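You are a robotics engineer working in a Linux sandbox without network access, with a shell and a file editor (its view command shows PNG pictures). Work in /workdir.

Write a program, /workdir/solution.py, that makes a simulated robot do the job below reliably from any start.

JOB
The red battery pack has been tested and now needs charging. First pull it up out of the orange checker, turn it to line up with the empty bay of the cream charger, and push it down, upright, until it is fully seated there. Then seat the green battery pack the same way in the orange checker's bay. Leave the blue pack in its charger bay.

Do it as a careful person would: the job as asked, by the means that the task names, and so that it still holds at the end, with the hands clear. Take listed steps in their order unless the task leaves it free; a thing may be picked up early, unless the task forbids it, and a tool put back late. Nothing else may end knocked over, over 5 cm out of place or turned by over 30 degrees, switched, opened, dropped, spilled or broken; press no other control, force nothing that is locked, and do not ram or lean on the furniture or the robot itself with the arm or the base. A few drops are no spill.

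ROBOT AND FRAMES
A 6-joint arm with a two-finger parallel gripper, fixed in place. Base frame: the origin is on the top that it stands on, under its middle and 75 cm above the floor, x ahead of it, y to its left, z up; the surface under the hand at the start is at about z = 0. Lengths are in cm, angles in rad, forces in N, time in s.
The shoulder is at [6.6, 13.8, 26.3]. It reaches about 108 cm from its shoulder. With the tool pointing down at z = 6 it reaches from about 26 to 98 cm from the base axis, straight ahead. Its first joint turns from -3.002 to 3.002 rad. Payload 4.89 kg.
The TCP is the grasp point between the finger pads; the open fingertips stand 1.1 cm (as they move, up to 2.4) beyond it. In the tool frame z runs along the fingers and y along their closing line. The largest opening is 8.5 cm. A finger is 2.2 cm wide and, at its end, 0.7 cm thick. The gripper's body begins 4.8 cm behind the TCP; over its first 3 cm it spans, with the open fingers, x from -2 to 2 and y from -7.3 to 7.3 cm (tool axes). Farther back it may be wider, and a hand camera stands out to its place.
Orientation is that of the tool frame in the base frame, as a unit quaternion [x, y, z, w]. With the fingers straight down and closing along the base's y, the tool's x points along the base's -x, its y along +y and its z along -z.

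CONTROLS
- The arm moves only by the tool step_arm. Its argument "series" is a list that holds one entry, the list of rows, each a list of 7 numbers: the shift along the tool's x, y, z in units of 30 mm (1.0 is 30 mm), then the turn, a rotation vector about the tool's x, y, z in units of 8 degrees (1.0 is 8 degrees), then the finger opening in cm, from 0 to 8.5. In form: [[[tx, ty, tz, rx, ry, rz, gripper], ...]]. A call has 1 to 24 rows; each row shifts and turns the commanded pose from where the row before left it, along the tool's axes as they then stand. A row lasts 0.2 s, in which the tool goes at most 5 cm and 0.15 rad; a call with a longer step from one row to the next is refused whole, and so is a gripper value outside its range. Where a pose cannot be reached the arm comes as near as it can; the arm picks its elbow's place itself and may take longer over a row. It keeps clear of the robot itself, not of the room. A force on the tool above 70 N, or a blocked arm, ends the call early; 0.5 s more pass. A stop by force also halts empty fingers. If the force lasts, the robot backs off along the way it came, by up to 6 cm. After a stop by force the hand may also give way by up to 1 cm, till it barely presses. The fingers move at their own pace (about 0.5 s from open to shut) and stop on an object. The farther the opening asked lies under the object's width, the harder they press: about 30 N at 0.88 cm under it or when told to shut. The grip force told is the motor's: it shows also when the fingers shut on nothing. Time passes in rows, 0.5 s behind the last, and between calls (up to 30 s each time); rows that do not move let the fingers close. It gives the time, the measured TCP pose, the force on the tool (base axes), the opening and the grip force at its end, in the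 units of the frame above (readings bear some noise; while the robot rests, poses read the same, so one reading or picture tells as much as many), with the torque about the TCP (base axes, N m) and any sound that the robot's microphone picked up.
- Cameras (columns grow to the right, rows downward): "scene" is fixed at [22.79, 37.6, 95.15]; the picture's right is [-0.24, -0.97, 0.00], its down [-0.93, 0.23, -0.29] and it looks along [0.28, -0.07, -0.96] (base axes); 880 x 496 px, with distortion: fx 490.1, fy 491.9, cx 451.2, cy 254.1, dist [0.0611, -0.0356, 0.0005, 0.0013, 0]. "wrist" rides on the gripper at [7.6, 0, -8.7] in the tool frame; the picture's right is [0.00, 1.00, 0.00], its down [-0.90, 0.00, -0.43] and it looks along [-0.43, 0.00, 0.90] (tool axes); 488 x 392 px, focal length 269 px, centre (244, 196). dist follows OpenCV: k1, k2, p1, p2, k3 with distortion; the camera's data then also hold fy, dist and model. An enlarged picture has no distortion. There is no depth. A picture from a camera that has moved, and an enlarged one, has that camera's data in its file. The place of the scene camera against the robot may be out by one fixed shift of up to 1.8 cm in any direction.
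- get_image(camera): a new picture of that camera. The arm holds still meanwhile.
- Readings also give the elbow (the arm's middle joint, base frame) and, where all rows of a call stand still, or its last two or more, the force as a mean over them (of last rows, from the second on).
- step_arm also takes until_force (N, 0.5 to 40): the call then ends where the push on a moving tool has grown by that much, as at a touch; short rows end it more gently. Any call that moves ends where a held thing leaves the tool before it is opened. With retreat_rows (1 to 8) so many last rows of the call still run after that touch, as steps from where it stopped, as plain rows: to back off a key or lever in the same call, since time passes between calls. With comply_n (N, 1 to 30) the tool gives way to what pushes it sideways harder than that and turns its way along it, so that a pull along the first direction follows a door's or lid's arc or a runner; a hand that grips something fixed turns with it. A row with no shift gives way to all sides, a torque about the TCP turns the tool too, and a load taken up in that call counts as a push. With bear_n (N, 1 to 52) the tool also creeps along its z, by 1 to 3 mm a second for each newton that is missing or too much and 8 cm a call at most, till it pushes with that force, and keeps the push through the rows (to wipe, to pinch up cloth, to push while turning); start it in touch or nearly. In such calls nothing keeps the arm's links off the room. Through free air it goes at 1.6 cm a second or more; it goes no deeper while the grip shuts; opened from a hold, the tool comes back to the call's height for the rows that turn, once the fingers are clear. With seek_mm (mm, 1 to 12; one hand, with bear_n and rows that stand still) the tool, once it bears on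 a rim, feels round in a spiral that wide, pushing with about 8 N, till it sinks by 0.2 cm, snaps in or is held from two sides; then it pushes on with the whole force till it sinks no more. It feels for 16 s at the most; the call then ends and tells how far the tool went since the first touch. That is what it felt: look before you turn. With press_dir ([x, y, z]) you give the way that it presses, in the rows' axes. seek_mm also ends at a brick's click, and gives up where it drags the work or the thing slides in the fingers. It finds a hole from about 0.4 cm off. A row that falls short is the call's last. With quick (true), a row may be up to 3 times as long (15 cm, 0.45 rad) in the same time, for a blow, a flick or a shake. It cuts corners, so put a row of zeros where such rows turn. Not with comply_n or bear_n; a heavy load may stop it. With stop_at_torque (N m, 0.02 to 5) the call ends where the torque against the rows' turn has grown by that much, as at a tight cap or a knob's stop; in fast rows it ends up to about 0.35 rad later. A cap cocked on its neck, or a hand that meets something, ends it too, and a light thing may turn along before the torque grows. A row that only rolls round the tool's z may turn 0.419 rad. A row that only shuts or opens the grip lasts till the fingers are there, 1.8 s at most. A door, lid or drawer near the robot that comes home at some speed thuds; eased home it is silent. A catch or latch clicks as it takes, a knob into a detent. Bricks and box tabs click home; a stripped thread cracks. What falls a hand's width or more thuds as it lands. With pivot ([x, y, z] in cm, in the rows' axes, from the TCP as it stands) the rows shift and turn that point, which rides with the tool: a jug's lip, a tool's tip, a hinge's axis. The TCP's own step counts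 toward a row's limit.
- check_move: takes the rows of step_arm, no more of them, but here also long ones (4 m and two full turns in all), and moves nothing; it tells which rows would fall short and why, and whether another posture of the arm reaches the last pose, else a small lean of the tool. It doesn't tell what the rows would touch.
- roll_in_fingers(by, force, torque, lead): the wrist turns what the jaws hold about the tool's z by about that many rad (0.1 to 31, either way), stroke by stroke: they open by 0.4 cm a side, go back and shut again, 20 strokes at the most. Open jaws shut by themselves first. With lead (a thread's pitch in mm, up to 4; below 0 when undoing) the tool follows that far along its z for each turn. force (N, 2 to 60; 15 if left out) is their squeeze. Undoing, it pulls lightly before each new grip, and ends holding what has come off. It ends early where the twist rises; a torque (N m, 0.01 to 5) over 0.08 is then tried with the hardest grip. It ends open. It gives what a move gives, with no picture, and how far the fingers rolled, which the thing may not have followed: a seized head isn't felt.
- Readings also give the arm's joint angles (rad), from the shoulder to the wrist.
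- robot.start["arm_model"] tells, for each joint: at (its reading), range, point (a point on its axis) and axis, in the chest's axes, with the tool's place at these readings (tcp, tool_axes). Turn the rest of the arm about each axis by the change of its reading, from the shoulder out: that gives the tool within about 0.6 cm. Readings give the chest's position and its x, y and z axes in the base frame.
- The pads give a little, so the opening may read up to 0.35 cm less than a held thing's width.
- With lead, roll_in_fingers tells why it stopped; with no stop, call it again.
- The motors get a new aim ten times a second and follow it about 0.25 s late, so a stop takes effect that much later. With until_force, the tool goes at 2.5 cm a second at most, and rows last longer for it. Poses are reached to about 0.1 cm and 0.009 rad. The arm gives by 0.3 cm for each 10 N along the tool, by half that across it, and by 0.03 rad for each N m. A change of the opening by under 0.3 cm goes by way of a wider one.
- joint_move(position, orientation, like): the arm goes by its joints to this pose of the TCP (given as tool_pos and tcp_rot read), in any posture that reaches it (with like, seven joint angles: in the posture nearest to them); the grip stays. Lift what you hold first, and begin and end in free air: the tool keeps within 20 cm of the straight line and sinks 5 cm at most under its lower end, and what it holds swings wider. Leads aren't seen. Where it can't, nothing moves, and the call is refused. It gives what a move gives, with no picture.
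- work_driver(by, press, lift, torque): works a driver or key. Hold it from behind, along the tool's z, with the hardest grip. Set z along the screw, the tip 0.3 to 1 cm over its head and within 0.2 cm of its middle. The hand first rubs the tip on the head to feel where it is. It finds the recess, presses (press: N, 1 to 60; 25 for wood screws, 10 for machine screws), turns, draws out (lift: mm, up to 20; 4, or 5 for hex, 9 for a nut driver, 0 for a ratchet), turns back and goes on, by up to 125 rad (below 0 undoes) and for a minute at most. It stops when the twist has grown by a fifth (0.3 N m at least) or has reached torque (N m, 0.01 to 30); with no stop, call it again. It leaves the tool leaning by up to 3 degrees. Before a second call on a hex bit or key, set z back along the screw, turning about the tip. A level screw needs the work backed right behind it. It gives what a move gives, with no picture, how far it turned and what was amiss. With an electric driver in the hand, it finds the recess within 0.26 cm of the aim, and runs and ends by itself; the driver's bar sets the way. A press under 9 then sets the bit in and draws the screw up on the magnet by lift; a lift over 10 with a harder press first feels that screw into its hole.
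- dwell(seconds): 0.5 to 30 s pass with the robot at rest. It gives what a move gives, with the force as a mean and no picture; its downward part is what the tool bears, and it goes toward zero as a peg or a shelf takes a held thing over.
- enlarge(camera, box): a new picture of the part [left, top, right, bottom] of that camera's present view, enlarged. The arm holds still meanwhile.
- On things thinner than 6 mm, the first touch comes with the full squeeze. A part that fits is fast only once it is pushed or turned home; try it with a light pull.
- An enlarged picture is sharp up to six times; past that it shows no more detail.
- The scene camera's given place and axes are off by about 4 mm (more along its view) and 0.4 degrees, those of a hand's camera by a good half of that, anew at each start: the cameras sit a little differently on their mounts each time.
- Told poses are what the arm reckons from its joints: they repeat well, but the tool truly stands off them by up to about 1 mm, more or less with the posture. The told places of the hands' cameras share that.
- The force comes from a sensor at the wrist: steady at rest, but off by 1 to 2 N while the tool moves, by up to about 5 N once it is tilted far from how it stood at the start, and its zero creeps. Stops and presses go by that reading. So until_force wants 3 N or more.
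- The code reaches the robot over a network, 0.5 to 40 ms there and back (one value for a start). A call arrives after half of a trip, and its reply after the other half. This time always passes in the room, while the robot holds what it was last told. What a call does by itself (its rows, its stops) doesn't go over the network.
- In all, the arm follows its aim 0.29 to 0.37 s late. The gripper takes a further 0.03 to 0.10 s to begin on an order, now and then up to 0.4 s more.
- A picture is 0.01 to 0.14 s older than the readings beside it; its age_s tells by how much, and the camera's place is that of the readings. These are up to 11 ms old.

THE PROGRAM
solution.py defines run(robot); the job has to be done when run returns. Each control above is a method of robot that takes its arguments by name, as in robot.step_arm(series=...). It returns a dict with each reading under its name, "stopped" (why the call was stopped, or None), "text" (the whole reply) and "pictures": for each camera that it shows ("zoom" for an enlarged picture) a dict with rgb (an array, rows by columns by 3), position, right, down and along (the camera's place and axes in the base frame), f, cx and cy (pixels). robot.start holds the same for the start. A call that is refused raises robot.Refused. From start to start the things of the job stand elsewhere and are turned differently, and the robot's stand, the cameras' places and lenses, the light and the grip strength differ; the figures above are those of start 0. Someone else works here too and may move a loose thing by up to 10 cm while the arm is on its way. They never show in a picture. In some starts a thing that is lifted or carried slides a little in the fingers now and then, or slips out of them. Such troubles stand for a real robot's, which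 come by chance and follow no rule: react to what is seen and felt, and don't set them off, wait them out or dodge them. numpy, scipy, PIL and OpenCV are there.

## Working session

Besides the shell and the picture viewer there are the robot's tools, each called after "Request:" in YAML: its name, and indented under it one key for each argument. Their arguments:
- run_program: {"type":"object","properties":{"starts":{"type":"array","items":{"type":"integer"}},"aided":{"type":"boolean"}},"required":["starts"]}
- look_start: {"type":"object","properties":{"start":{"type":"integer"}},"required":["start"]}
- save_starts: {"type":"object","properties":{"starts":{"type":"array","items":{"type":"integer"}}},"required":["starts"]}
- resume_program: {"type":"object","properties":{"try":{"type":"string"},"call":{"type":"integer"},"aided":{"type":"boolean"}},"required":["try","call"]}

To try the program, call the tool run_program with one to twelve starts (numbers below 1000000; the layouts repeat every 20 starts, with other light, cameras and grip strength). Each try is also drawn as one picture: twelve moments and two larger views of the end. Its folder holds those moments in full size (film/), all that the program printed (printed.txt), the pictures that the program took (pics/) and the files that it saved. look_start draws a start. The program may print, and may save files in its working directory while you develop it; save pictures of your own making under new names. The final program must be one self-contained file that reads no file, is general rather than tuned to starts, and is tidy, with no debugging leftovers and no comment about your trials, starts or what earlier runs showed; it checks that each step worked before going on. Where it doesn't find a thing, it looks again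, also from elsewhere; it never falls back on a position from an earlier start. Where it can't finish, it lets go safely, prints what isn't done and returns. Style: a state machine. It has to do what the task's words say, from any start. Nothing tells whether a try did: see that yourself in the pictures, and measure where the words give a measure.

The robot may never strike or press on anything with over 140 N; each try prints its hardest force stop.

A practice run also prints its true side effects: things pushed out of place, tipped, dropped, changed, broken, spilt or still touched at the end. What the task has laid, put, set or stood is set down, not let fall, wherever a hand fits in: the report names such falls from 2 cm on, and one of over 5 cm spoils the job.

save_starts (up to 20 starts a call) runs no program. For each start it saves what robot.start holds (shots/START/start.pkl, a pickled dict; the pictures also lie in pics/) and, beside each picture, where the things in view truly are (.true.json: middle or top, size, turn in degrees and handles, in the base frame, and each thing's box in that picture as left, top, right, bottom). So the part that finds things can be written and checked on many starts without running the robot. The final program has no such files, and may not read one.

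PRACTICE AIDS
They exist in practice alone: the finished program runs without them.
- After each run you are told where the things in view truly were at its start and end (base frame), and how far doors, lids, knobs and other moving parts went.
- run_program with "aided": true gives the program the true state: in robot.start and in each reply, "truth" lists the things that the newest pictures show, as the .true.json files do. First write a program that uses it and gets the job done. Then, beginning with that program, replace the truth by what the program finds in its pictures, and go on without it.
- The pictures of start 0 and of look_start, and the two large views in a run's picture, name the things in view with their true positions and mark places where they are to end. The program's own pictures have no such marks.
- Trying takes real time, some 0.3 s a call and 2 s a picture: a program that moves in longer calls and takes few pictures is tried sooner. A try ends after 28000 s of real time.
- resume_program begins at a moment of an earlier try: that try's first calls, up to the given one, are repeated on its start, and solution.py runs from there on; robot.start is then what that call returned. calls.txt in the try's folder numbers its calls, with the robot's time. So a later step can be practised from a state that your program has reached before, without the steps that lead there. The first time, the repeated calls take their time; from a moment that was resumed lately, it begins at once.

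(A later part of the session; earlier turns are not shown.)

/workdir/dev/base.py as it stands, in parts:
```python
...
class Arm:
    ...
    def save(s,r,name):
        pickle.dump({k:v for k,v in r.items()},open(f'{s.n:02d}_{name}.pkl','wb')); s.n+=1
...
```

Request:
run_program:
  starts: [1004,1107,1210,1311,1412,1513,1614,1715,1816,1917]

```text
start 1004: the program ran to its end; ended at 265 s after 181 calls; force stops 0; side effects: none; picture: runs/020_start1004/film.png
truly, at the start (base frame, cm): battery pack middle [65.2, 53.9, 5.2], turned -45.0 degrees; second charger bay top [85.0, 45.1, 1.6], turned -135.0 degrees; battery pack middle [43.9, 47.3, 3.6], turned -77.0 degrees; checker bay top [65.2, 53.9, 1.6], turned -45.0 degrees; wire offcut middle [38.0, 7.8, 0.1], turned -78.0 degrees; iron cord middle [53.5, 15.8, 0.7]; soldering iron middle [53.1, 0.6, 4.2], turned -135.0 degrees; wire offcut middle [30.0, 3.9, 0.1], turned -114.0 degrees; bench scale tare button middle [56.9, 32.2, 1.9], slid to -0.0 (shut 0.0, open 0.2); green motor driver board middle [35.0, -0.3, 2.5], turned -135.0 degrees; board holder middle [35.0, -0.4, 1.4], turned -135.0 degrees; sprung jaw of the board holder middle [32.3, -3.0, 1.9], slid to 0.38 (shut 0.0, open 1.4); iron stand middle [52.3, 1.4, 2.9], turned -135.0 degrees; soldering station switch middle [68.2, 4.6, 9.4], slid to 0.0 (shut 0.0, open 1.0); heat dial middle [63.6, 5.5, 2.7], turned to 0.0 degrees (shut 0.0, open 180.0); flux brush middle [64.9, 16.5, 0.4], turned -53.0 degrees
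truly, at the end (base frame, cm): battery pack middle [85.3, 45.2, 5.2], turned -135.0 degrees; second charger bay top [85.0, 45.1, 1.6], turned -135.0 degrees; battery pack middle [65.2, 53.9, 5.2], turned -45.0 degrees; checker bay top [65.2, 53.9, 1.6], turned -45.0 degrees; checker button middle [61.0, 49.7, 1.8], slid to -0.0 (shut 0.0, open 0.2); pack checker middle [63.4, 52.1, 1.9], turned -45.0 degrees; charger switch middle [81.7, 47.4, 2.2], slid to 0.0 (shut 0.0, open 1.0); battery pack middle [89.2, 49.4, 5.2], turned -135.0 degrees; bench scale middle [66.8, 30.1, 0.9], turned -135.0 degrees; pack charger middle [85.6, 48.7, 1.9], turned -135.0 degrees; pack charger plug middle [100.3, 56.4, 12.0], turned -45.0 degrees; nylon bush middle [95.4, 22.9, 23.4], turned -124.0 degrees; board brush middle [82.7, 21.9, 1.7], turned -135.0 degrees; rubber foot middle [88.1, 15.6, 23.4], turned -150.0 degrees
truly, parts that move: bench scale tare button slides from 0 (shut) to 2 (open) mm: -0 at the start, -0 to -0 on the way, -0 at the end; sprung jaw of the board holder slides from 0 (shut) to 14 (open) mm: 3.8 at the start, 3.8 to 3.8 on the way, 3.8 at the end; soldering station switch slides from 0 (shut) to 10 (open) mm: 0 at the start, 0 to 0 on the way, 0 at the end; heat dial turns from 0 (shut) to 180 (open) degrees: 0 at the start, 0 to 0 on the way, 0 at the end; checker button slides from 0 (shut) to 2 (open) mm: -0 at the start, -0 to -0 on the way, -0 at the end; charger switch slides from 0 (shut) to 10 (open) mm: 0 at the start, 0 to 0 on the way, 0 at the end; top second parts cabinet drawer slides from 0 (shut) to 125 (open) mm: 0 at the start, 0 to 0 on the way, 0 at the end; top left parts cabinet drawer slides from 0 (shut) to 125 (open) mm: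 0 at the start, 0 to 0 on the way, 0 at the end
Done: the red pack is seated in the charger and the green pack in the checker.

start 1107: the program ran to its end; ended at 384 s after 209 calls; force stops 0; side effects: none; picture: runs/020_start1107/film.png
truly, at the start (base frame, cm): battery pack middle [3.0, 79.2, 5.2], turned 0.0 degrees; second charger bay top [23.2, 87.0, 1.6], turned -90.0 degrees; battery pack middle [10.7, 77.0, 3.6], turned -88.0 degrees; checker bay top [3.0, 79.2, 1.6], turned 0.0 degrees; bench scale tare button middle [12.4, 58.0, 1.9], slid to -0.0 (shut 0.0, open 0.2); checker button middle [3.0, 73.2, 1.8], slid to -0.0 (shut 0.0, open 0.2); pack checker middle [3.0, 76.6, 1.9], turned 0.0 degrees; bench scale middle [21.0, 63.5, 0.9], turned -90.0 degrees; iron cord middle [21.7, 44.0, 0.7]; wire offcut middle [16.4, 27.4, 0.1], turned -33.0 degrees; flux brush middle [29.2, 52.5, 0.4], turned -8.0 degrees
truly, at the end (base frame, cm): battery pack middle [24.8, 87.3, 5.2], turned -82.0 degrees; second charger bay top [24.8, 87.1, 1.6], turned -82.0 degrees; battery pack middle [3.1, 79.3, 5.2], turned 0.0 degrees; checker bay top [3.0, 79.2, 1.6], turned 0.0 degrees; checker button middle [3.0, 73.2, 1.8], slid to -0.0 (shut 0.0, open 0.2); pack checker middle [3.0, 76.6, 1.9], turned 0.0 degrees; charger switch middle [20.9, 85.9, 2.2], slid to 0.0 (shut 0.0, open 1.0); bench scale tare button middle [12.9, 57.7, 1.9], slid to -0.0 (shut 0.0, open 0.2); battery pack middle [24.0, 93.0, 5.2], turned -82.0 degrees; bench scale middle [21.5, 63.3, 0.9], turned -89.0 degrees; pack charger middle [22.3, 89.8, 1.9], turned -82.0 degrees; pack charger cord middle [24.6, 102.2, 2.6]; nylon bush middle [46.3, 78.7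, 23.4], turned -79.0 degrees; board brush middle [38.0, 69.0, 1.7], turned -90.0 degrees; rubber foot middle [46.3, 68.3, 23.4], turned -105.0 degrees
truly, parts that move: bench scale tare button slides from 0 (shut) to 2 (open) mm: -0 at the start, -0 to -0 on the way, -0 at the end; checker button slides from 0 (shut) to 2 (open) mm: -0 at the start, -0 to -0 on the way, -0 at the end; charger switch slides from 0 (shut) to 10 (open) mm: 0 at the start, 0 to 0 on the way, 0 at the end; heat dial turns from 0 (shut) to 180 (open) degrees: 0 at the start, 0 to 0 on the way, 0 at the end; soldering station switch slides from 0 (shut) to 10 (open) mm: 0 at the start, 0 to 0 on the way, 0 at the end; third second parts cabinet drawer slides from 0 (shut) to 125 (open) mm: 0 at the start, 0 to 0 on the way, 0 at the end
The red pack has slipped; taking it afresh.
The red pack has slipped; taking it afresh.
Done: the red pack is seated in the charger and the green pack in the checker.

start 1210: the program ran to its end; ended at 196 s after 109 calls; force stops 0; side effects: none; picture: runs/020_start1210/film.png
truly, at the start (base frame, cm): battery pack middle [8.0, 74.2, 5.2], turned 0.0 degrees; second charger bay top [28.2, 82.0, 1.6], turned -90.0 degrees; battery pack middle [0.6, 45.0, 3.6], turned 175.0 degrees; checker bay top [8.0, 74.2, 1.6], turned 0.0 degrees; bench scale tare button middle [17.4, 53.0, 1.9], slid to -0.0 (shut 0.0, open 0.2); checker button middle [8.0, 68.2, 1.8], slid to -0.0 (shut 0.0, open 0.2); pack checker middle [8.0, 71.6, 1.9], turned 0.0 degrees; bench scale middle [26.0, 58.5, 0.9], turned -90.0 degrees; iron cord middle [26.7, 39.0, 0.7]; flux brush middle [34.2, 47.5, 0.4], turned -8.0 degrees; charger switch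 middle [24.2, 81.3, 2.2], slid to 0.0 (shut 0.0, open 1.0); rinsing beaker middle [43.0, 55.0, 3.8], turned -90.0 degrees; soldering station switch middle [45.0, 41.5, 9.4], slid to 0.0 (shut 0.0, open 1.0); pack charger middle [26.1, 85.0, 1.9], turned -90.0 degrees; board brush middle [43.0, 64.0, 1.7], turned -90.0 degrees; heat dial middle [41.1, 38.8, 2.7], turned to 0.0 degrees (shut 0.0, open 180.0)
truly, at the end (base frame, cm): battery pack middle [28.2, 82.2, 5.2], turned -90.0 degrees; second charger bay top [28.2, 82.0, 1.6], turned -90.0 degrees; battery pack middle [8.1, 74.2, 5.2], turned -1.0 degrees; checker bay top [8.0, 74.2, 1.6], turned 0.0 degrees; checker button middle [8.0, 68.2, 1.8], slid to -0.0 (shut 0.0, open 0.2); pack checker middle [8.0, 71.6, 1.9], turned 0.0 degrees; charger switch middle [24.2, 81.3, 2.2], slid to 0.0 (shut 0.0, open 1.0); bench scale tare button middle [17.4, 53.0, 1.9], slid to -0.0 (shut 0.0, open 0.2); battery pack middle [28.2, 88.0, 5.2], turned -90.0 degrees; bench scale middle [26.0, 58.5, 0.9], turned -90.0 degrees; pack charger middle [26.1, 85.0, 1.9], turned -90.0 degrees; pack charger plug middle [31.0, 100.8, 12.0], turned 0.0 degrees; pack charger cord middle [29.7, 97.2, 2.6]; nylon bush middle [51.3, 73.7, 23.4], turned -79.0 degrees
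truly, parts that move: bench scale tare button slides from 0 (shut) to 2 (open) mm: -0 at the start, -0 to -0 on the way, -0 at the end; checker button slides from 0 (shut) to 2 (open) mm: -0 at the start, -0 to -0 on the way, -0 at the end; charger switch slides from 0 (shut) to 10 (open) mm: 0 at the start, 0 to 0 on the way, 0 at the end; soldering station switch slides from 0 (shut) to 10 (open) mm: 0 at the start, 0 to 0 on the way, 0 at the end; heat dial turns from 0 (shut) to 180 (open) degrees: 0 at the start, 0 to 0 on the way, 0 at the end; sprung jaw of the board holder slides from 0 (shut) to 14 (open) mm: 3.8 at the start, 3.8 to 3.8 on the way, 3.8 at the end
Done: the red pack is seated in the charger and the green pack in the checker.

start 1311: the program ran to its end; ended at 224 s after 121 calls; force stops 0; side effects: none; picture: runs/020_start1311/film.png
truly, at the start (base frame, cm): battery pack middle [54.6, 43.3, 5.2], turned -45.0 degrees; second charger bay top [74.4, 34.5, 1.6], turned -135.0 degrees; battery pack middle [32.6, 14.9, 3.6], turned 176.0 degrees; checker bay top [54.6, 43.3, 1.6], turned -45.0 degrees; bench scale tare button middle [46.2, 21.6, 1.9], slid to -0.0 (shut 0.0, open 0.2); checker button middle [50.3, 39.0, 1.8], slid to -0.0 (shut 0.0, open 0.2); pack checker middle [52.7, 41.4, 1.9], turned -45.0 degrees; bench scale middle [56.2, 19.5, 0.9], turned -135.0 degrees; iron cord middle [42.9, 5.2, 0.7]; flux brush middle [54.3, 5.9, 0.4], turned -53.0 degrees; soldering iron middle [42.5, -10.0, 4.2], turned -135.0 degrees
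truly, at the end (base frame, cm): battery pack middle [74.5, 34.7, 5.2], turned -135.0 degrees; second charger bay top [74.4, 34.5, 1.6], turned -135.0 degrees; battery pack middle [54.5, 43.2, 5.2], turned -45.0 degrees; checker bay top [54.6, 43.3, 1.6], turned -45.0 degrees; checker button middle [50.4, 39.0, 1.8], slid to -0.0 (shut 0.0, open 0.2); pack checker middle [52.8, 41.4, 1.9], turned -45.0 degrees; charger switch middle [71.1, 36.9, 2.2], slid to 0.0 (shut 0.0, open 1.0); bench scale tare button middle [46.2, 21.6, 1.9], slid to -0.0 (shut 0.0, open 0.2); battery pack middle [78.6, 38.8, 5.2], turned -135.0 degrees; bench scale middle [56.2, 19.5, 0.9], turned -135.0 degrees; pack charger middle [75.0, 38.1, 1.9], turned -135.0 degrees; pack charger cord middle [86.2, 44.2, 2.6]; board brush middle [72.1, 11.3, 1.7], turned -135.0 degrees
truly, parts that move: bench scale tare button slides from 0 (shut) to 2 (open) mm: -0 at the start, -0 to -0 on the way, -0 at the end; checker button slides from 0 (shut) to 2 (open) mm: -0 at the start, -0 to -0 on the way, -0 at the end; charger switch slides from 0 (shut) to 10 (open) mm: 0 at the start, 0 to 0 on the way, 0 at the end; third second parts cabinet drawer slides from 0 (shut) to 125 (open) mm: 0 at the start, 0 to 0 on the way, 0 at the end; bottom second parts cabinet drawer slides from 0 (shut) to 125 (open) mm: 0 at the start, 0 to 0 on the way, 0 at the end; bottom left parts cabinet drawer slides from 0 (shut) to 125 (open) mm: 0 at the start, 0 to 0 on the way, 0 at the end; heat dial turns from 0 (shut) to 180 (open) degrees: 0 at the start, 0 to 0 on the way, 0 at the end; soldering station switch slides from 0 (shut) to 10 (open) mm: 0 at the start, 0 to 0 on the way, 0 at the end
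Done: the red pack is seated in the charger and the green pack in the checker.

start 1412: the program ran to its end; ended at 175 s after 102 calls; force stops 0; side effects: none; picture: runs/020_start1412/film.png
truly, at the start (base frame, cm): battery pack middle [8.0, 84.2, 5.2], turned 0.0 degrees; second charger bay top [28.2, 92.0, 1.6], turned -90.0 degrees; battery pack middle [4.2, 59.6, 3.6], turned -73.0 degrees; checker button middle [8.0, 78.2, 1.8], slid to -0.0 (shut 0.0, open 0.2); pack checker middle [8.0, 81.6, 1.9], turned 0.0 degrees; bench scale tare button middle [17.4, 63.0, 1.9], slid to -0.0 (shut 0.0, open 0.2)
truly, at the end (base frame, cm): battery pack middle [28.3, 92.2, 5.2], turned -90.0 degrees; second charger bay top [28.2, 92.0, 1.6], turned -90.0 degrees; battery pack middle [8.0, 84.3, 5.2], turned 0.0 degrees; checker bay top [8.0, 84.2, 1.6], turned 0.0 degrees; checker button middle [8.0, 78.2, 1.8], slid to -0.0 (shut 0.0, open 0.2); pack checker middle [8.0, 81.6, 1.9], turned 0.0 degrees; charger switch middle [24.2, 91.3, 2.2], slid to 0.0 (shut 0.0, open 1.0); bench scale tare button middle [17.4, 63.0, 1.9], slid to -0.0 (shut 0.0, open 0.2); battery pack middle [28.2, 98.0, 5.2], turned -90.0 degrees; bench scale middle [26.0, 68.5, 0.9], turned -90.0 degrees; pack charger middle [26.1, 95.0, 1.9], turned -90.0 degrees; pack charger plug middle [31.0, 110.8, 12.0], turned 0.0 degrees; pack charger cord middle [29.7, 107.2, 2.6]; nylon bush middle [51.3, 83.7, 23.4], turned -79.0 degrees; board brush middle [43.0, 74.0, 1.7], turned -90.0 degrees; rubber foot middle [51.3, 73.3, 23.4], turned -105.0 degrees
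truly, parts that move: checker button slides from 0 (shut) to 2 (open) mm: -0 at the start, -0 to -0 on the way, -0 at the end; bench scale tare button slides from 0 (shut) to 2 (open) mm: -0 at the start, -0 to -0 on the way, -0 at the end; charger switch slides from 0 (shut) to 10 (open) mm: 0 at the start, 0 to 0 on the way, 0 at the end; top drawer unit drawer slides from 0 (shut) to 455 (open) mm: 0 at the start, 0 to 0 on the way, 0 at the end; soldering station switch slides from 0 (shut) to 10 (open) mm: 0 at the start, 0 to 0 on the way, 0 at the end; heat dial turns from 0 (shut) to 180 (open) degrees: 0 at the start, 0 to 0 on the way, 0 at the end; second second parts cabinet drawer slides from 0 (shut) to 125 (open) mm: 0 at the start, 0 to 0 on the way, 0 at the end
Done: the red pack is seated in the charger and the green pack in the checker.

start 1513: the program ran to its end; ended at 186 s after 113 calls; force stops 0; side effects: none; picture: runs/020_start1513/film.png
truly, at the start (base frame, cm): battery pack middle [8.0, 84.2, 5.2], turned 0.0 degrees; second charger bay top [28.2, 92.0, 1.6], turned -90.0 degrees; battery pack middle [10.9, 60.5, 3.6], turned 67.0 degrees; checker bay top [8.0, 84.2, 1.6], turned 0.0 degrees; iron cord middle [26.7, 49.0, 0.7]; soldering iron middle [37.1, 38.0, 4.2], turned -90.0 degrees; soldering station switch middle [45.0, 51.5, 9.4], slid to 0.0 (shut 0.0, open 1.0); bench scale tare button middle [17.4, 63.0, 1.9], slid to -0.0 (shut 0.0, open 0.2); heat dial middle [41.1, 48.8, 2.7], turned to 0.0 degrees (shut 0.0, open 180.0); flux brush middle [34.2, 57.5, 0.4], turned -8.0 degrees; iron stand middle [36.0, 38.0, 2.9], turned -90.0 degrees; wire offcut middle [21.4, 32.4, 0.1], turned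 -33.0 degrees; bench scale middle [26.0, 68.5, 0.9], turned -90.0 degrees; wire offcut middle [32.4, 31.1, 0.1], turned -19.0 degrees; soldering station middle [48.5, 51.0, 4.4], turned -90.0 degrees; rinsing beaker middle [43.0, 65.0, 3.8], turned -90.0 degrees
truly, at the end (base frame, cm): battery pack middle [28.2, 92.2, 5.2], turned -90.0 degrees; second charger bay top [28.2, 92.0, 1.6], turned -90.0 degrees; battery pack middle [8.1, 84.2, 5.2], turned 0.0 degrees; checker bay top [8.0, 84.2, 1.6], turned 0.0 degrees; checker button middle [8.0, 78.2, 1.8], slid to -0.0 (shut 0.0, open 0.2); pack checker middle [8.0, 81.6, 1.9], turned 0.0 degrees; charger switch middle [24.2, 91.3, 2.2], slid to 0.0 (shut 0.0, open 1.0); bench scale tare button middle [17.4, 63.0, 1.9], slid to -0.0 (shut 0.0, open 0.2); battery pack middle [28.2, 98.0, 5.2], turned -90.0 degrees; bench scale middle [26.0, 68.5, 0.9], turned -90.0 degrees; pack charger middle [26.1, 95.0, 1.9], turned -90.0 degrees; board brush middle [43.0, 74.0, 1.7], turned -90.0 degrees; rubber foot middle [51.3, 73.3, 23.4], turned -105.0 degrees
truly, parts that move: soldering station switch slides from 0 (shut) to 10 (open) mm: 0 at the start, 0 to 0 on the way, 0 at the end; bench scale tare button slides from 0 (shut) to 2 (open) mm: -0 at the start, -0 to -0 on the way, -0 at the end; heat dial turns from 0 (shut) to 180 (open) degrees: 0 at the start, 0 to 0 on the way, 0 at the end; checker button slides from 0 (shut) to 2 (open) mm: -0 at the start, -0 to -0 on the way, -0 at the end; charger switch slides from 0 (shut) to 10 (open) mm: 0 at the start, 0 to 0 on the way, 0 at the end; second second parts cabinet drawer slides from 0 (shut) to 125 (open) mm: 0 at the start, 0 to 0 on the way,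 0 at the end
Done: the red pack is seated in the charger and the green pack in the checker.

start 1614: the program ran to its end; ended at 158 s after 94 calls; force stops 0; side effects: none; picture: runs/020_start1614/film.png
truly, at the start (base frame, cm): battery pack middle [8.0, 59.2, 5.2], turned 0.0 degrees; second charger bay top [28.2, 67.0, 1.6], turned -90.0 degrees; battery pack middle [7.0, 66.2, 3.6], turned 130.0 degrees; checker button middle [8.0, 53.2, 1.8], slid to -0.0 (shut 0.0, open 0.2); pack checker middle [8.0, 56.6, 1.9], turned 0.0 degrees; bench scale tare button middle [17.4, 38.0, 1.9], slid to -0.0 (shut 0.0, open 0.2); charger switch middle [24.2, 66.3, 2.2], slid to 0.0 (shut 0.0, open 1.0); bench scale middle [26.0, 43.5, 0.9], turned -90.0 degrees; battery pack middle [28.2, 73.0, 5.2], turned -90.0 degrees; pack charger middle [26.1, 70.0, 1.9], turned -90.0 degrees; pack charger plug middle [31.0, 85.8, 12.0], turned 0.0 degrees; pack charger cord middle [29.7, 82.2, 2.6]
truly, at the end (base frame, cm): battery pack middle [28.2, 67.2, 5.2], turned -90.0 degrees; second charger bay top [28.2, 67.0, 1.6], turned -90.0 degrees; battery pack middle [8.1, 59.3, 5.2], turned 0.0 degrees; checker bay top [8.0, 59.2, 1.6], turned 0.0 degrees; checker button middle [8.0, 53.2, 1.8], slid to -0.0 (shut 0.0, open 0.2); pack checker middle [8.0, 56.6, 1.9], turned 0.0 degrees; charger switch middle [24.2, 66.3, 2.2], slid to 0.0 (shut 0.0, open 1.0); bench scale tare button middle [17.4, 38.0, 1.9], slid to -0.0 (shut 0.0, open 0.2); battery pack middle [28.2, 73.0, 5.2], turned -90.0 degrees; bench scale middle [26.0, 43.5, 0.9], turned -90.0 degrees; pack charger middle [26.1, 70.0, 1.9], turned -90.0 degrees; pack charger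 plug middle [31.0, 85.8, 12.0], turned 0.0 degrees; pack charger cord middle [29.7, 82.2, 2.6]
truly, parts that move: checker button slides from 0 (shut) to 2 (open) mm: -0 at the start, -0 to -0 on the way, -0 at the end; bench scale tare button slides from 0 (shut) to 2 (open) mm: -0 at the start, -0 to -0 on the way, -0 at the end; charger switch slides from 0 (shut) to 10 (open) mm: 0 at the start, 0 to 0 on the way, 0 at the end
Done: the red pack is seated in the charger and the green pack in the checker.

start 1715: the program ran to its end; ended at 166 s after 97 calls; force stops 0; side effects: none; picture: runs/020_start1715/film.png
truly, at the start (base frame, cm): battery pack middle [8.0, 79.2, 5.2], turned 0.0 degrees; second charger bay top [28.2, 87.0, 1.6], turned -90.0 degrees; battery pack middle [-0.7, 61.5, 3.6], turned -77.0 degrees; rubber foot middle [51.3, 68.3, 23.4], turned -105.0 degrees; soldering station switch middle [45.0, 46.5, 9.4], slid to 0.0 (shut 0.0, open 1.0); rubber foot middle [53.7, 70.0, 23.4], turned -93.0 degrees; lid middle [54.0, 58.5, 14.4], turned -90.0 degrees; top right parts cabinet drawer middle [56.7, 68.9, 24.8], slid to 0.0 (shut 0.0, open 12.5); bench scale middle [26.0, 63.5, 0.9], turned -90.0 degrees; washer middle [52.3, 70.1, 15.9], turned -77.0 degrees; bench scale tare button middle [17.4, 58.0, 1.9], slid to -0.0 (shut 0.0, open 0.2); flux brush middle [34.2, 52.5, 0.4], turned -8.0 degrees; rinsing beaker middle [43.0, 60.0, 3.8], turned -90.0 degrees; iron cord middle [26.7, 44.0, 0.7]; nylon bush middle [51.3, 78.7, 23.4], turned -79.0 degrees; heat dial middle [41.1, 43.8, 2.7], turned to 0.0 degrees (shut 0.0, open 180.0)
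truly, at the end (base frame, cm): battery pack middle [28.3, 87.2, 5.2], turned -90.0 degrees; second charger bay top [28.2, 87.0, 1.6], turned -90.0 degrees; battery pack middle [8.1, 79.2, 5.2], turned 0.0 degrees; checker bay top [8.0, 79.2, 1.6], turned 0.0 degrees; checker button middle [8.0, 73.2, 1.8], slid to -0.0 (shut 0.0, open 0.2); pack checker middle [8.0, 76.6, 1.9], turned 0.0 degrees; charger switch middle [24.2, 86.3, 2.2], slid to 0.0 (shut 0.0, open 1.0); battery pack middle [28.2, 93.0, 5.2], turned -90.0 degrees; bench scale middle [26.0, 63.5, 0.9], turned -90.0 degrees; pack charger middle [26.1, 90.0, 1.9], turned -90.0 degrees; pack charger plug middle [31.0, 105.8, 12.0], turned 0.0 degrees; pack charger cord middle [29.7, 102.2, 2.6]; nylon bush middle [51.3, 78.7, 23.4], turned -79.0 degrees; board brush middle [43.0, 69.0, 1.7], turned -90.0 degrees; rubber foot middle [51.3, 68.3, 23.4], turned -105.0 degrees
truly, parts that move: soldering station switch slides from 0 (shut) to 10 (open) mm: 0 at the start, 0 to 0 on the way, 0 at the end; top right parts cabinet drawer slides from 0 (shut) to 125 (open) mm: 0 at the start, 0 to 0 on the way, 0 at the end; bench scale tare button slides from 0 (shut) to 2 (open) mm: -0 at the start, -0 to -0 on the way, -0 at the end; heat dial turns from 0 (shut) to 180 (open) degrees: 0 at the start, 0 to 0 on the way, 0 at the end; checker button slides from 0 (shut) to 2 (open) mm: -0 at the start, -0 to -0 on the way, -0 at the end; charger switch slides from 0 (shut) to 10 (open) mm: 0 at the start, 0 to 0 on the way, 0 at the end; second second parts cabinet drawer slides from 0 (shut) to 125 (open) mm: 0 at the start, 0 to 0 on the way, 0 at the end
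Done: the red pack is seated in the charger and the green pack in the checker.

start 1816: the program ran to its end; ended at 164 s after 95 calls; force stops 0; side effects: none; picture: runs/020_start1816/film.png
truly, at the start (base frame, cm): battery pack middle [79.2, -8.0, 5.2], turned -90.0 degrees; second charger bay top [87.0, -28.2, 1.6], turned -180.0 degrees; battery pack middle [62.1, 5.1, 3.6], turned -93.0 degrees; checker bay top [79.2, -8.0, 1.6], turned -90.0 degrees; bench scale tare button middle [58.0, -17.4, 1.9], slid to -0.0 (shut 0.0, open 0.2); checker button middle [73.2, -8.0, 1.8], slid to -0.0 (shut 0.0, open 0.2); iron cord middle [44.0, -26.7, 0.7]
truly, at the end (base frame, cm): battery pack middle [87.3, -28.3, 5.2], turned -180.0 degrees; second charger bay top [87.0, -28.2, 1.6], turned -180.0 degrees; battery pack middle [79.2, -8.0, 5.2], turned -90.0 degrees; checker bay top [79.2, -8.0, 1.6], turned -90.0 degrees; checker button middle [73.2, -8.0, 1.8], slid to -0.0 (shut 0.0, open 0.2); pack checker middle [76.6, -8.0, 1.9], turned -90.0 degrees; charger switch middle [86.3, -24.2, 2.2], slid to 0.0 (shut 0.0, open 1.0); bench scale tare button middle [58.0, -17.4, 1.9], slid to -0.0 (shut 0.0, open 0.2); bench scale middle [63.5, -26.0, 0.9], turned -180.0 degrees; pack charger middle [90.0, -26.1, 1.9], turned -180.0 degrees; pack charger plug middle [105.8, -31.0, 12.0], turned -90.0 degrees; board brush middle [69.0, -43.0, 1.7], turned -180.0 degrees
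truly, parts that move: bench scale tare button slides from 0 (shut) to 2 (open) mm: -0 at the start, -0 to -0 on the way, -0 at the end; checker button slides from 0 (shut) to 2 (open) mm: -0 at the start, -0 to -0 on the way, -0 at the end; charger switch slides from 0 (shut) to 10 (open) mm: 0 at the start, 0 to 0 on the way, 0 at the end; top drawer unit drawer slides from 0 (shut) to 455 (open) mm: 0 at the start, 0 to 0 on the way, 0 at the end; second second parts cabinet drawer slides from 0 (shut) to 125 (open) mm: 0 at the start, 0 to 0 on the way, 0 at the end; third second parts cabinet drawer slides from 0 (shut) to 125 (open) mm: 0 at the start, 0 to 0 on the way, 0 at the end
Done: the red pack is seated in the charger and the green pack in the checker.

start 1917: the program ran to its end; ended at 385 s after 185 calls; force stops 0; side effects: none; picture: runs/020_start1917/film.png
truly, at the start (base frame, cm): battery pack middle [69.2, -3.0, 5.2], turned -90.0 degrees; second charger bay top [77.0, -23.2, 1.6], turned -180.0 degrees; battery pack middle [34.4, 3.8, 3.6], turned 78.0 degrees; checker bay top [69.2, -3.0, 1.6], turned -90.0 degrees; checker button middle [63.2, -3.0, 1.8], slid to -0.0 (shut 0.0, open 0.2); pack checker middle [66.6, -3.0, 1.9], turned -90.0 degrees; bench scale tare button middle [48.0, -12.4, 1.9], slid to -0.0 (shut 0.0, open 0.2); bench scale middle [53.5, -21.0, 0.9], turned -180.0 degrees; charger switch middle [76.3, -19.2, 2.2], slid to 0.0 (shut 0.0, open 1.0); pack charger middle [80.0, -21.1, 1.9], turned -180.0 degrees; battery pack middle [83.0, -23.2, 5.2], turned -180.0 degrees; iron cord middle [34.0, -21.7, 0.7]; flux brush middle [42.5, -29.2, 0.4], turned -98.0 degrees; pack charger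 plug middle [95.8, -26.0, 12.0], turned -90.0 degrees; board brush middle [59.0, -38.0, 1.7], turned -180.0 degrees
truly, at the end (base frame, cm): battery pack middle [77.1, -23.3, 5.2], turned -180.0 degrees; second charger bay top [77.0, -23.2, 1.6], turned -180.0 degrees; battery pack middle [69.3, -3.0, 5.2], turned -90.0 degrees; checker bay top [69.2, -3.0, 1.6], turned -90.0 degrees; checker button middle [63.2, -3.0, 1.8], slid to -0.0 (shut 0.0, open 0.2); pack checker middle [66.6, -3.0, 1.9], turned -90.0 degrees; charger switch middle [76.3, -19.2, 2.2], slid to 0.0 (shut 0.0, open 1.0); battery pack middle [83.0, -23.2, 5.2], turned -180.0 degrees; bench scale middle [53.5, -21.0, 0.9], turned -180.0 degrees; pack charger middle [80.0, -21.1, 1.9], turned -180.0 degrees; pack charger plug middle [95.8, -26.0, 12.0], turned -90.0 degrees; pack charger cord middle [92.2, -24.7, 2.6]; nylon bush middle [68.7, -46.2, 23.4], turned -169.0 degrees; board brush middle [59.0, -38.0, 1.7], turned -180.0 degrees; rubber foot middle [58.4, -46.3, 23.4], turned 165.0 degrees
truly, parts that move: checker button slides from 0 (shut) to 2 (open) mm: -0 at the start, -0 to -0 on the way, -0 at the end; bench scale tare button slides from 0 (shut) to 2 (open) mm: -0 at the start, -0 to -0 on the way, -0 at the end; charger switch slides from 0 (shut) to 10 (open) mm: 0 at the start, 0 to 0 on the way, 0 at the end; second second parts cabinet drawer slides from 0 (shut) to 125 (open) mm: 0 at the start, 0 to 0 on the way, 0 at the end; soldering station switch slides from 0 (shut) to 10 (open) mm: 0 at the start, 0 to 0 on the way, 0 at the end; heat dial turns from 0 (shut) to 180 (open) degrees: 0 at the start, 0 to 0 on the way, 0 at the end; brass wool slides from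 0 (shut) to 10 (open) mm: -0 at the start, -0 to -0 on the way, -0 at the end; third second parts cabinet drawer slides from 0 (shut) to 125 (open) mm: 0 at the start, 0 to 0 on the way, 0 at the end
The green pack has slipped; taking it afresh.
The green pack has slipped; taking it afresh.
Done: the red pack is seated in the charger and the green pack in the checker.
```

View /workdir/runs/020_start1107/film.png

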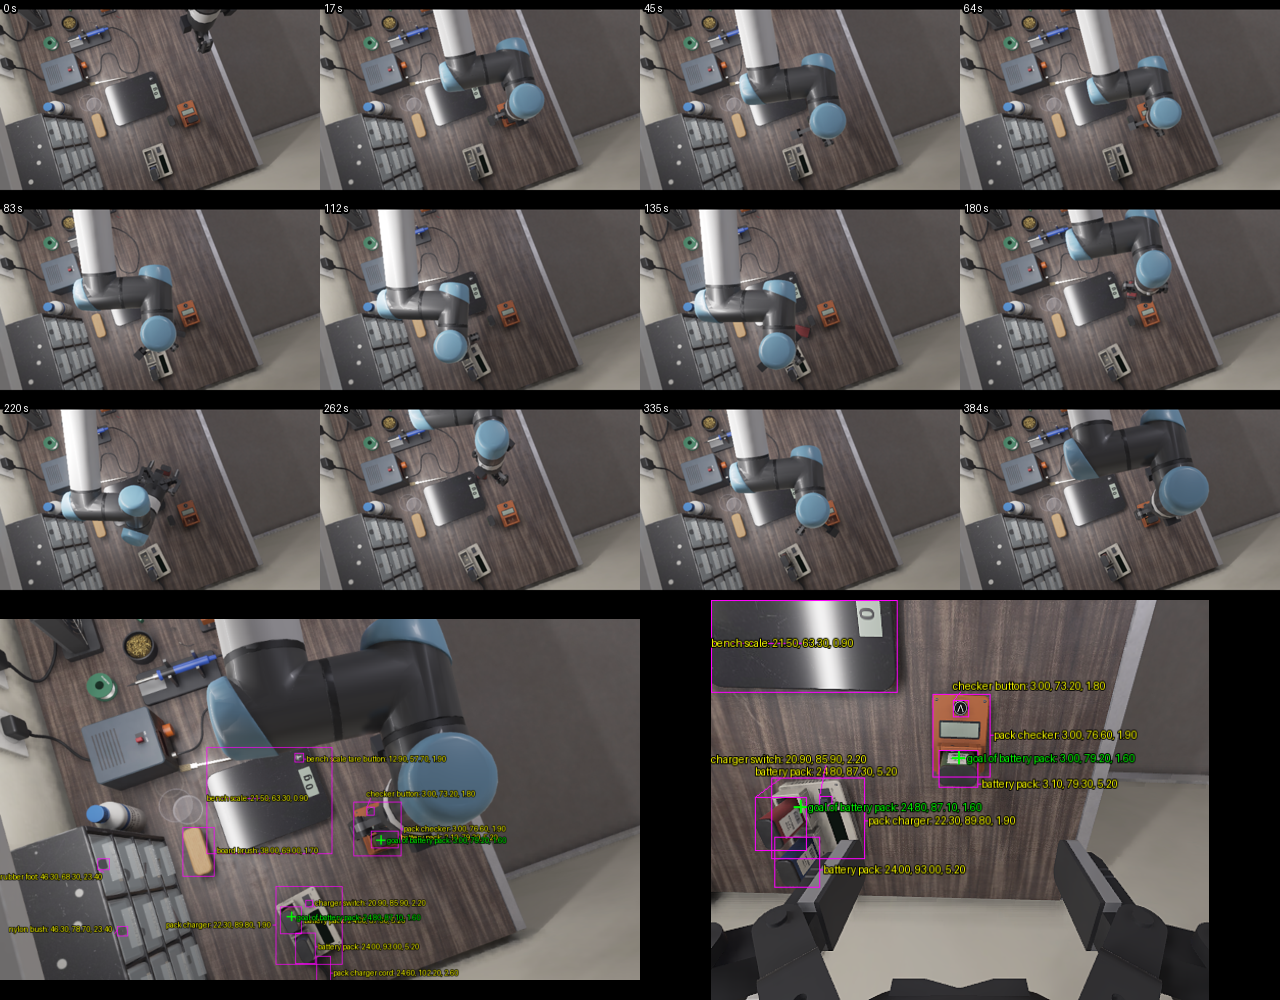

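```bash
cd /workdir/runs/020_start1107 && ls . film | head -40; ls pics | wc -l; cut -c1-190 calls.txt | sed -n 1,215p
```

```text
.:
calls.txt
film
film.png
pics
printed.txt
solution.py

film:
00_0s.png
01_17s.png
02_45s.png
03_64s.png
04_83s.png
05_112s.png
06_135s.png
07_180s.png
08_220s.png
09_262s.png
10_335s.png
11_384s.png
204
1 0.1 s get_image
2 11.8 s step_arm
3 11.8 s get_image
4 11.9 s enlarge
5 13.7 s step_arm
6 13.7 s enlarge
7 17.2 s step_arm
8 17.3 s enlarge
9 20.8 s step_arm
10 20.8 s enlarge
11 25.7 s step_arm
12 25.8 s enlarge
13 25.9 s get_image
14 29.4 s step_arm
15 29.5 s get_image
16 33.1 s step_arm
17 33.1 s get_image
18 34.5 s enlarge
19 38.0 s step_arm
20 38.1 s get_image
21 39.5 s enlarge
22 44.6 s step_arm
23 44.6 s get_image
24 46.1 s enlarge
25 49.6 s step_arm
26 49.6 s get_image
27 51.1 s enlarge
28 58.6 s step_arm
29 58.6 s enlarge
30 62.4 s step_arm
31 62.4 s enlarge
32 64.1 s step_arm
33 66.4 s step_arm
34 66.5 s enlarge
35 67.9 s step_arm
36 68.0 s enlarge
37 71.1 s step_arm
38 72.6 s step_arm
39 73.9 s step_arm
40 75.4 s step_arm
41 77.2 s step_arm
42 77.2 s get_image
43 78.5 s enlarge
44 82.0 s step_arm
45 82.0 s get_image
46 83.3 s enlarge
47 87.8 s step_arm
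48 87.8 s get_image
49 89.5 s enlarge
50 92.8 s step_arm
51 92.9 s get_image
52 93.7 s enlarge
53 99.3 s step_arm
54 99.3 s enlarge
55 103.6 s step_arm
56 103.7 s enlarge
57 105.6 s step_arm
58 108.5 s step_arm
59 108.5 s enlarge
60 112.0 s step_arm
61 112.0 s enlarge
62 115.9 s step_arm
63 115.9 s enlarge
64 120.0 s step_arm
65 120.1 s enlarge
66 124.3 s step_arm
67 126.0 s step_arm
68 127.3 s step_arm
69 128.8 s step_arm
70 130.6 s step_arm
71 130.6 s get_image
72 131.6 s enlarge
73 135.2 s step_arm
74 135.2 s get_image
75 136.6 s enlarge
76 144.4 s step_arm
77 144.5 s enlarge
78 149.8 s step_arm
79 149.8 s enlarge
80 151.8 s step_arm
81 154.7 s step_arm
82 154.7 s enlarge
83 157.6 s step_arm
84 157.6 s enlarge
85 161.3 s step_arm
86 161.3 s enlarge
87 166.4 s step_arm
88 167.9 s step_arm
89 170.2 s step_arm
90 171.7 s step_arm
91 173.0 s step_arm
92 173.0 s get_image
93 174.7 s enlarge
94 180.3 s step_arm
95 184.0 s step_arm
96 184.1 s get_image
97 186.0 s enlarge
98 194.8 s step_arm
99 194.9 s enlarge
100 200.2 s step_arm
101 200.3 s enlarge
102 201.9 s step_arm
103 204.8 s step_arm
104 204.9 s enlarge
105 209.0 s step_arm
106 209.0 s enlarge
107 214.9 s step_arm
108 216.4 s step_arm
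109 218.5 s step_arm
110 220.0 s step_arm
111 222.8 s step_arm
112 222.8 s get_image
113 224.3 s enlarge
114 227.8 s step_arm
115 227.9 s get_image
116 229.6 s enlarge
117 234.1 s step_arm
118 234.1 s enlarge
119 238.5 s step_arm
120 238.5 s enlarge
121 240.2 s step_arm
122 243.1 s step_arm
123 243.1 s enlarge
124 245.9 s step_arm
125 247.6 s step_arm
126 248.9 s step_arm
127 250.4 s step_arm
128 251.9 s step_arm
129 251.9 s get_image
130 253.0 s enlarge
131 256.6 s step_arm
132 256.6 s get_image
133 257.3 s enlarge
134 262.1 s step_arm
135 262.2 s get_image
136 263.4 s enlarge
137 266.1 s step_arm
138 266.2 s get_image
139 267.0 s enlarge
140 273.1 s step_arm
141 273.2 s enlarge
142 277.5 s step_arm
143 277.6 s enlarge
144 279.5 s step_arm
145 282.4 s step_arm
146 282.4 s enlarge
147 287.9 s step_arm
148 287.9 s enlarge
149 290.2 s step_arm
150 290.3 s enlarge
151 291.9 s step_arm
152 292.0 s enlarge
153 293.9 s step_arm
154 293.9 s enlarge
155 294.9 s enlarge
156 298.6 s step_arm
157 298.7 s enlarge
158 300.4 s step_arm
159 301.9 s step_arm
160 304.2 s step_arm
161 305.9 s step_arm
162 307.4 s step_arm
163 308.7 s step_arm
164 308.8 s get_image
165 310.0 s enlarge
166 313.6 s step_arm
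167 313.6 s get_image
168 315.1 s enlarge
169 320.3 s step_arm
170 320.3 s get_image
171 321.0 s enlarge
172 324.5 s step_arm
173 324.6 s get_image
174 325.7 s enlarge
175 334.9 s step_arm
176 336.8 s step_arm
177 336.8 s enlarge
178 341.1 s step_arm
179 341.2 s enlarge
180 342.9 s step_arm
181 345.8 s step_arm
182 345.8 s enlarge
183 349.6 s step_arm
184 349.6 s enlarge
185 351.3 s step_arm
186 351.4 s enlarge
187 353.3 s step_arm
188 353.3 s enlarge
189 353.7 s enlarge
190 357.5 s step_arm
191 357.5 s enlarge
192 359.2 s step_arm
193 360.7 s step_arm
194 363.1 s step_arm
195 364.8 s step_arm
196 366.7 s step_arm
197 368.0 s step_arm
198 368.0 s get_image
199 369.3 s enlarge
200 372.9 s step_arm
201 372.9 s get_image
202 374.1 s enlarge
203 379.5 s step_arm
204 379.6 s enlarge
205 379.7 s enlarge
206 382.2 s step_arm
207 382.3 s enlarge
208 382.4 s enlarge
209 384.3 s step_arm
```

```bash
cd /workdir/runs/020_start1107 && ls pics | grep png | tr '\n' ' '; cat > /tmp/mont.py <<'E'
import sys,glob,os
from PIL import Image,ImageDraw
d,lo,hi,out=sys.argv[1],int(sys.argv[2]),int(sys.argv[3]),sys.argv[4]
fs=[f for f in sorted(glob.glob(d+'/pics/*.png')) if lo<=int(os.path.basename(f)[:3])<=hi]
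W,H=380,310;c=5
im=Image.new('RGB',(W*c,H*((len(fs)+c-1)//c)))
for i,f in enumerate(fs):
    p=Image.open(f).convert('RGB');p.thumbnail((W,H));ImageDraw.Draw(p).text((3,3),os.path.basename(f),fill=(255,255,0));im.paste(p,(W*(i%c),H*(i//c)))
im.save(out)
E
```

```text
000_scene.png 000_wrist.png 001_scene.png 004_wrist.png 005_zoom.png 007_zoom.png 010_zoom.png 012_zoom.png 015_zoom.png 016_wrist.png 018_wrist.png 021_wrist.png 022_zoom.png 024_wrist.png 025_zoom.png 029_wrist.png 030_zoom.png 033_wrist.png 034_zoom.png 037_zoom.png 039_zoom.png 043_zoom.png 045_zoom.png 053_wrist.png 054_zoom.png 056_wrist.png 057_zoom.png 060_wrist.png 061_zoom.png 064_wrist.png 065_zoom.png 068_zoom.png 070_zoom.png 074_zoom.png 077_zoom.png 079_zoom.png 082_zoom.png 089_wrist.png 090_zoom.png 093_wrist.png 094_zoom.png 097_zoom.png 099_zoom.png 103_zoom.png 105_zoom.png 107_zoom.png 114_wrist.png 115_zoom.png 119_wrist.png 120_zoom.png 123_zoom.png 125_zoom.png 128_zoom.png 131_zoom.png 138_wrist.png 139_zoom.png 141_wrist.png 142_zoom.png 145_zoom.png 147_zoom.png 150_zoom.png 157_wrist.png 158_zoom.png 160_wrist.png 161_zoom.png 164_wrist.png 165_zoom.png 167_wrist.png 168_zoom.png 170_zoom.png 173_zoom.png 176_zoom.png 178_zoom.png 180_zoom.png 182_zoom.png 185_zoom.png 186_zoom.png 188_zoom.png 195_wrist.png 196_zoom.png 199_wrist.png 200_zoom.png 202_wrist.png 203_zoom.png 205_wrist.png 206_zoom.png 210_zoom.png 212_zoom.png 215_zoom.png 217_zoom.png 219_zoom.png 222_zoom.png 223_zoom.png 225_zoom.png 232_wrist.png 233_zoom.png 236_wrist.png 237_zoom.png 239_zoom.png 240_zoom.png 242_zoom.png 243_zoom.png 
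```

```bash
cd /workdir && python3 /tmp/mont.py runs/020_start1107 39 99 /tmp/m.png
```

```text
(no output)
```

View /tmp/m.png

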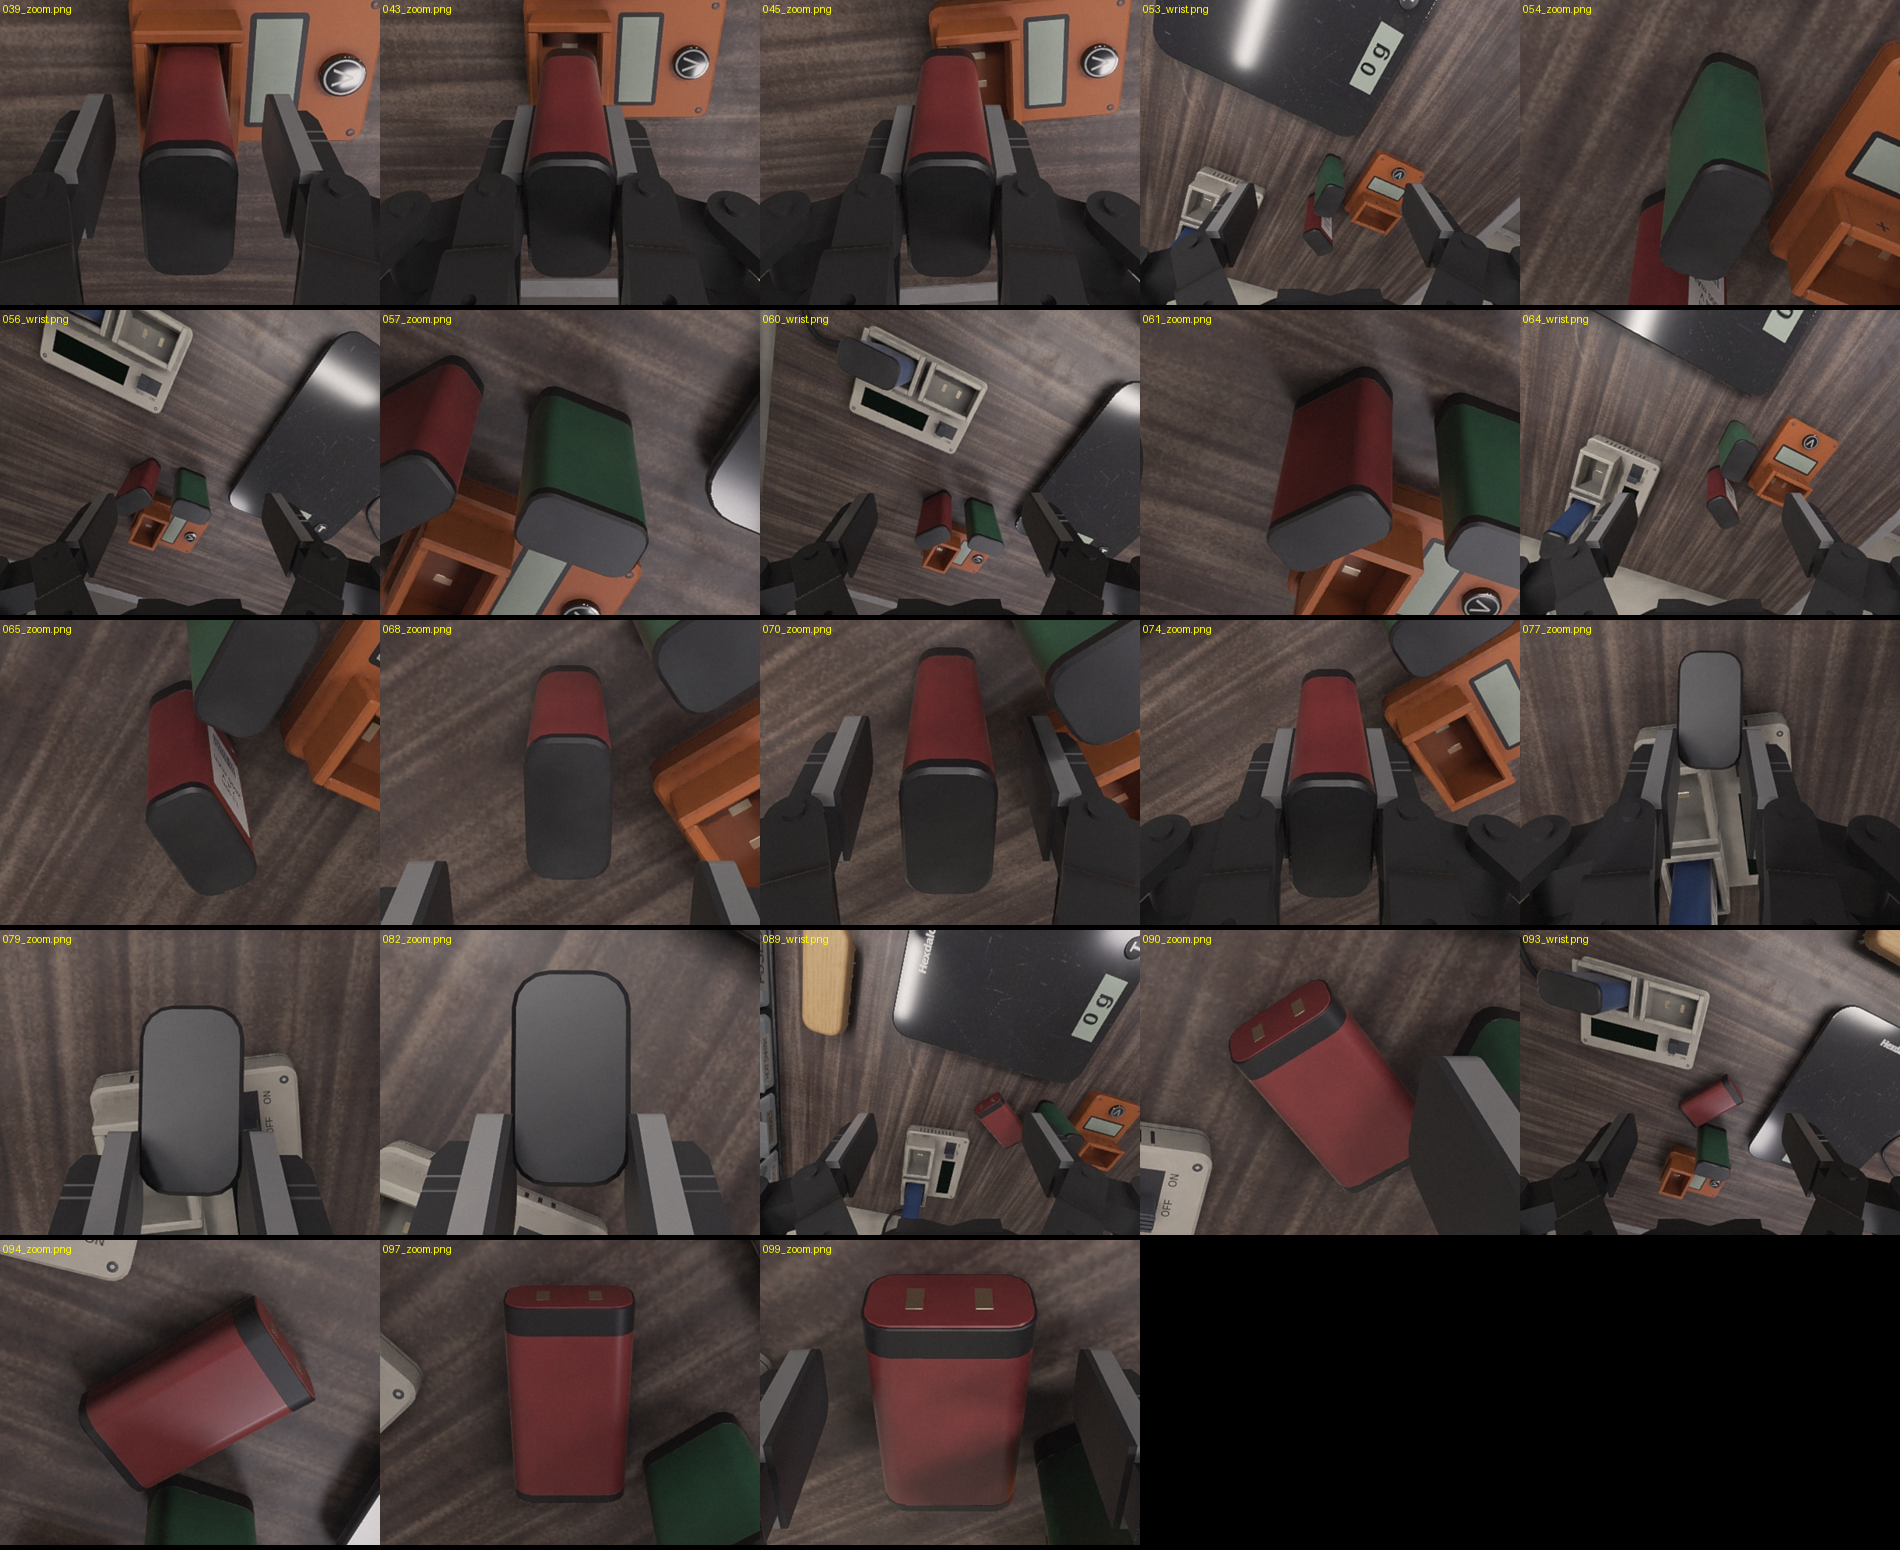

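```bash
cd /workdir && python3 /tmp/mont.py runs/020_start1107 103 180 /tmp/m.png
```

```text
(no output)
```

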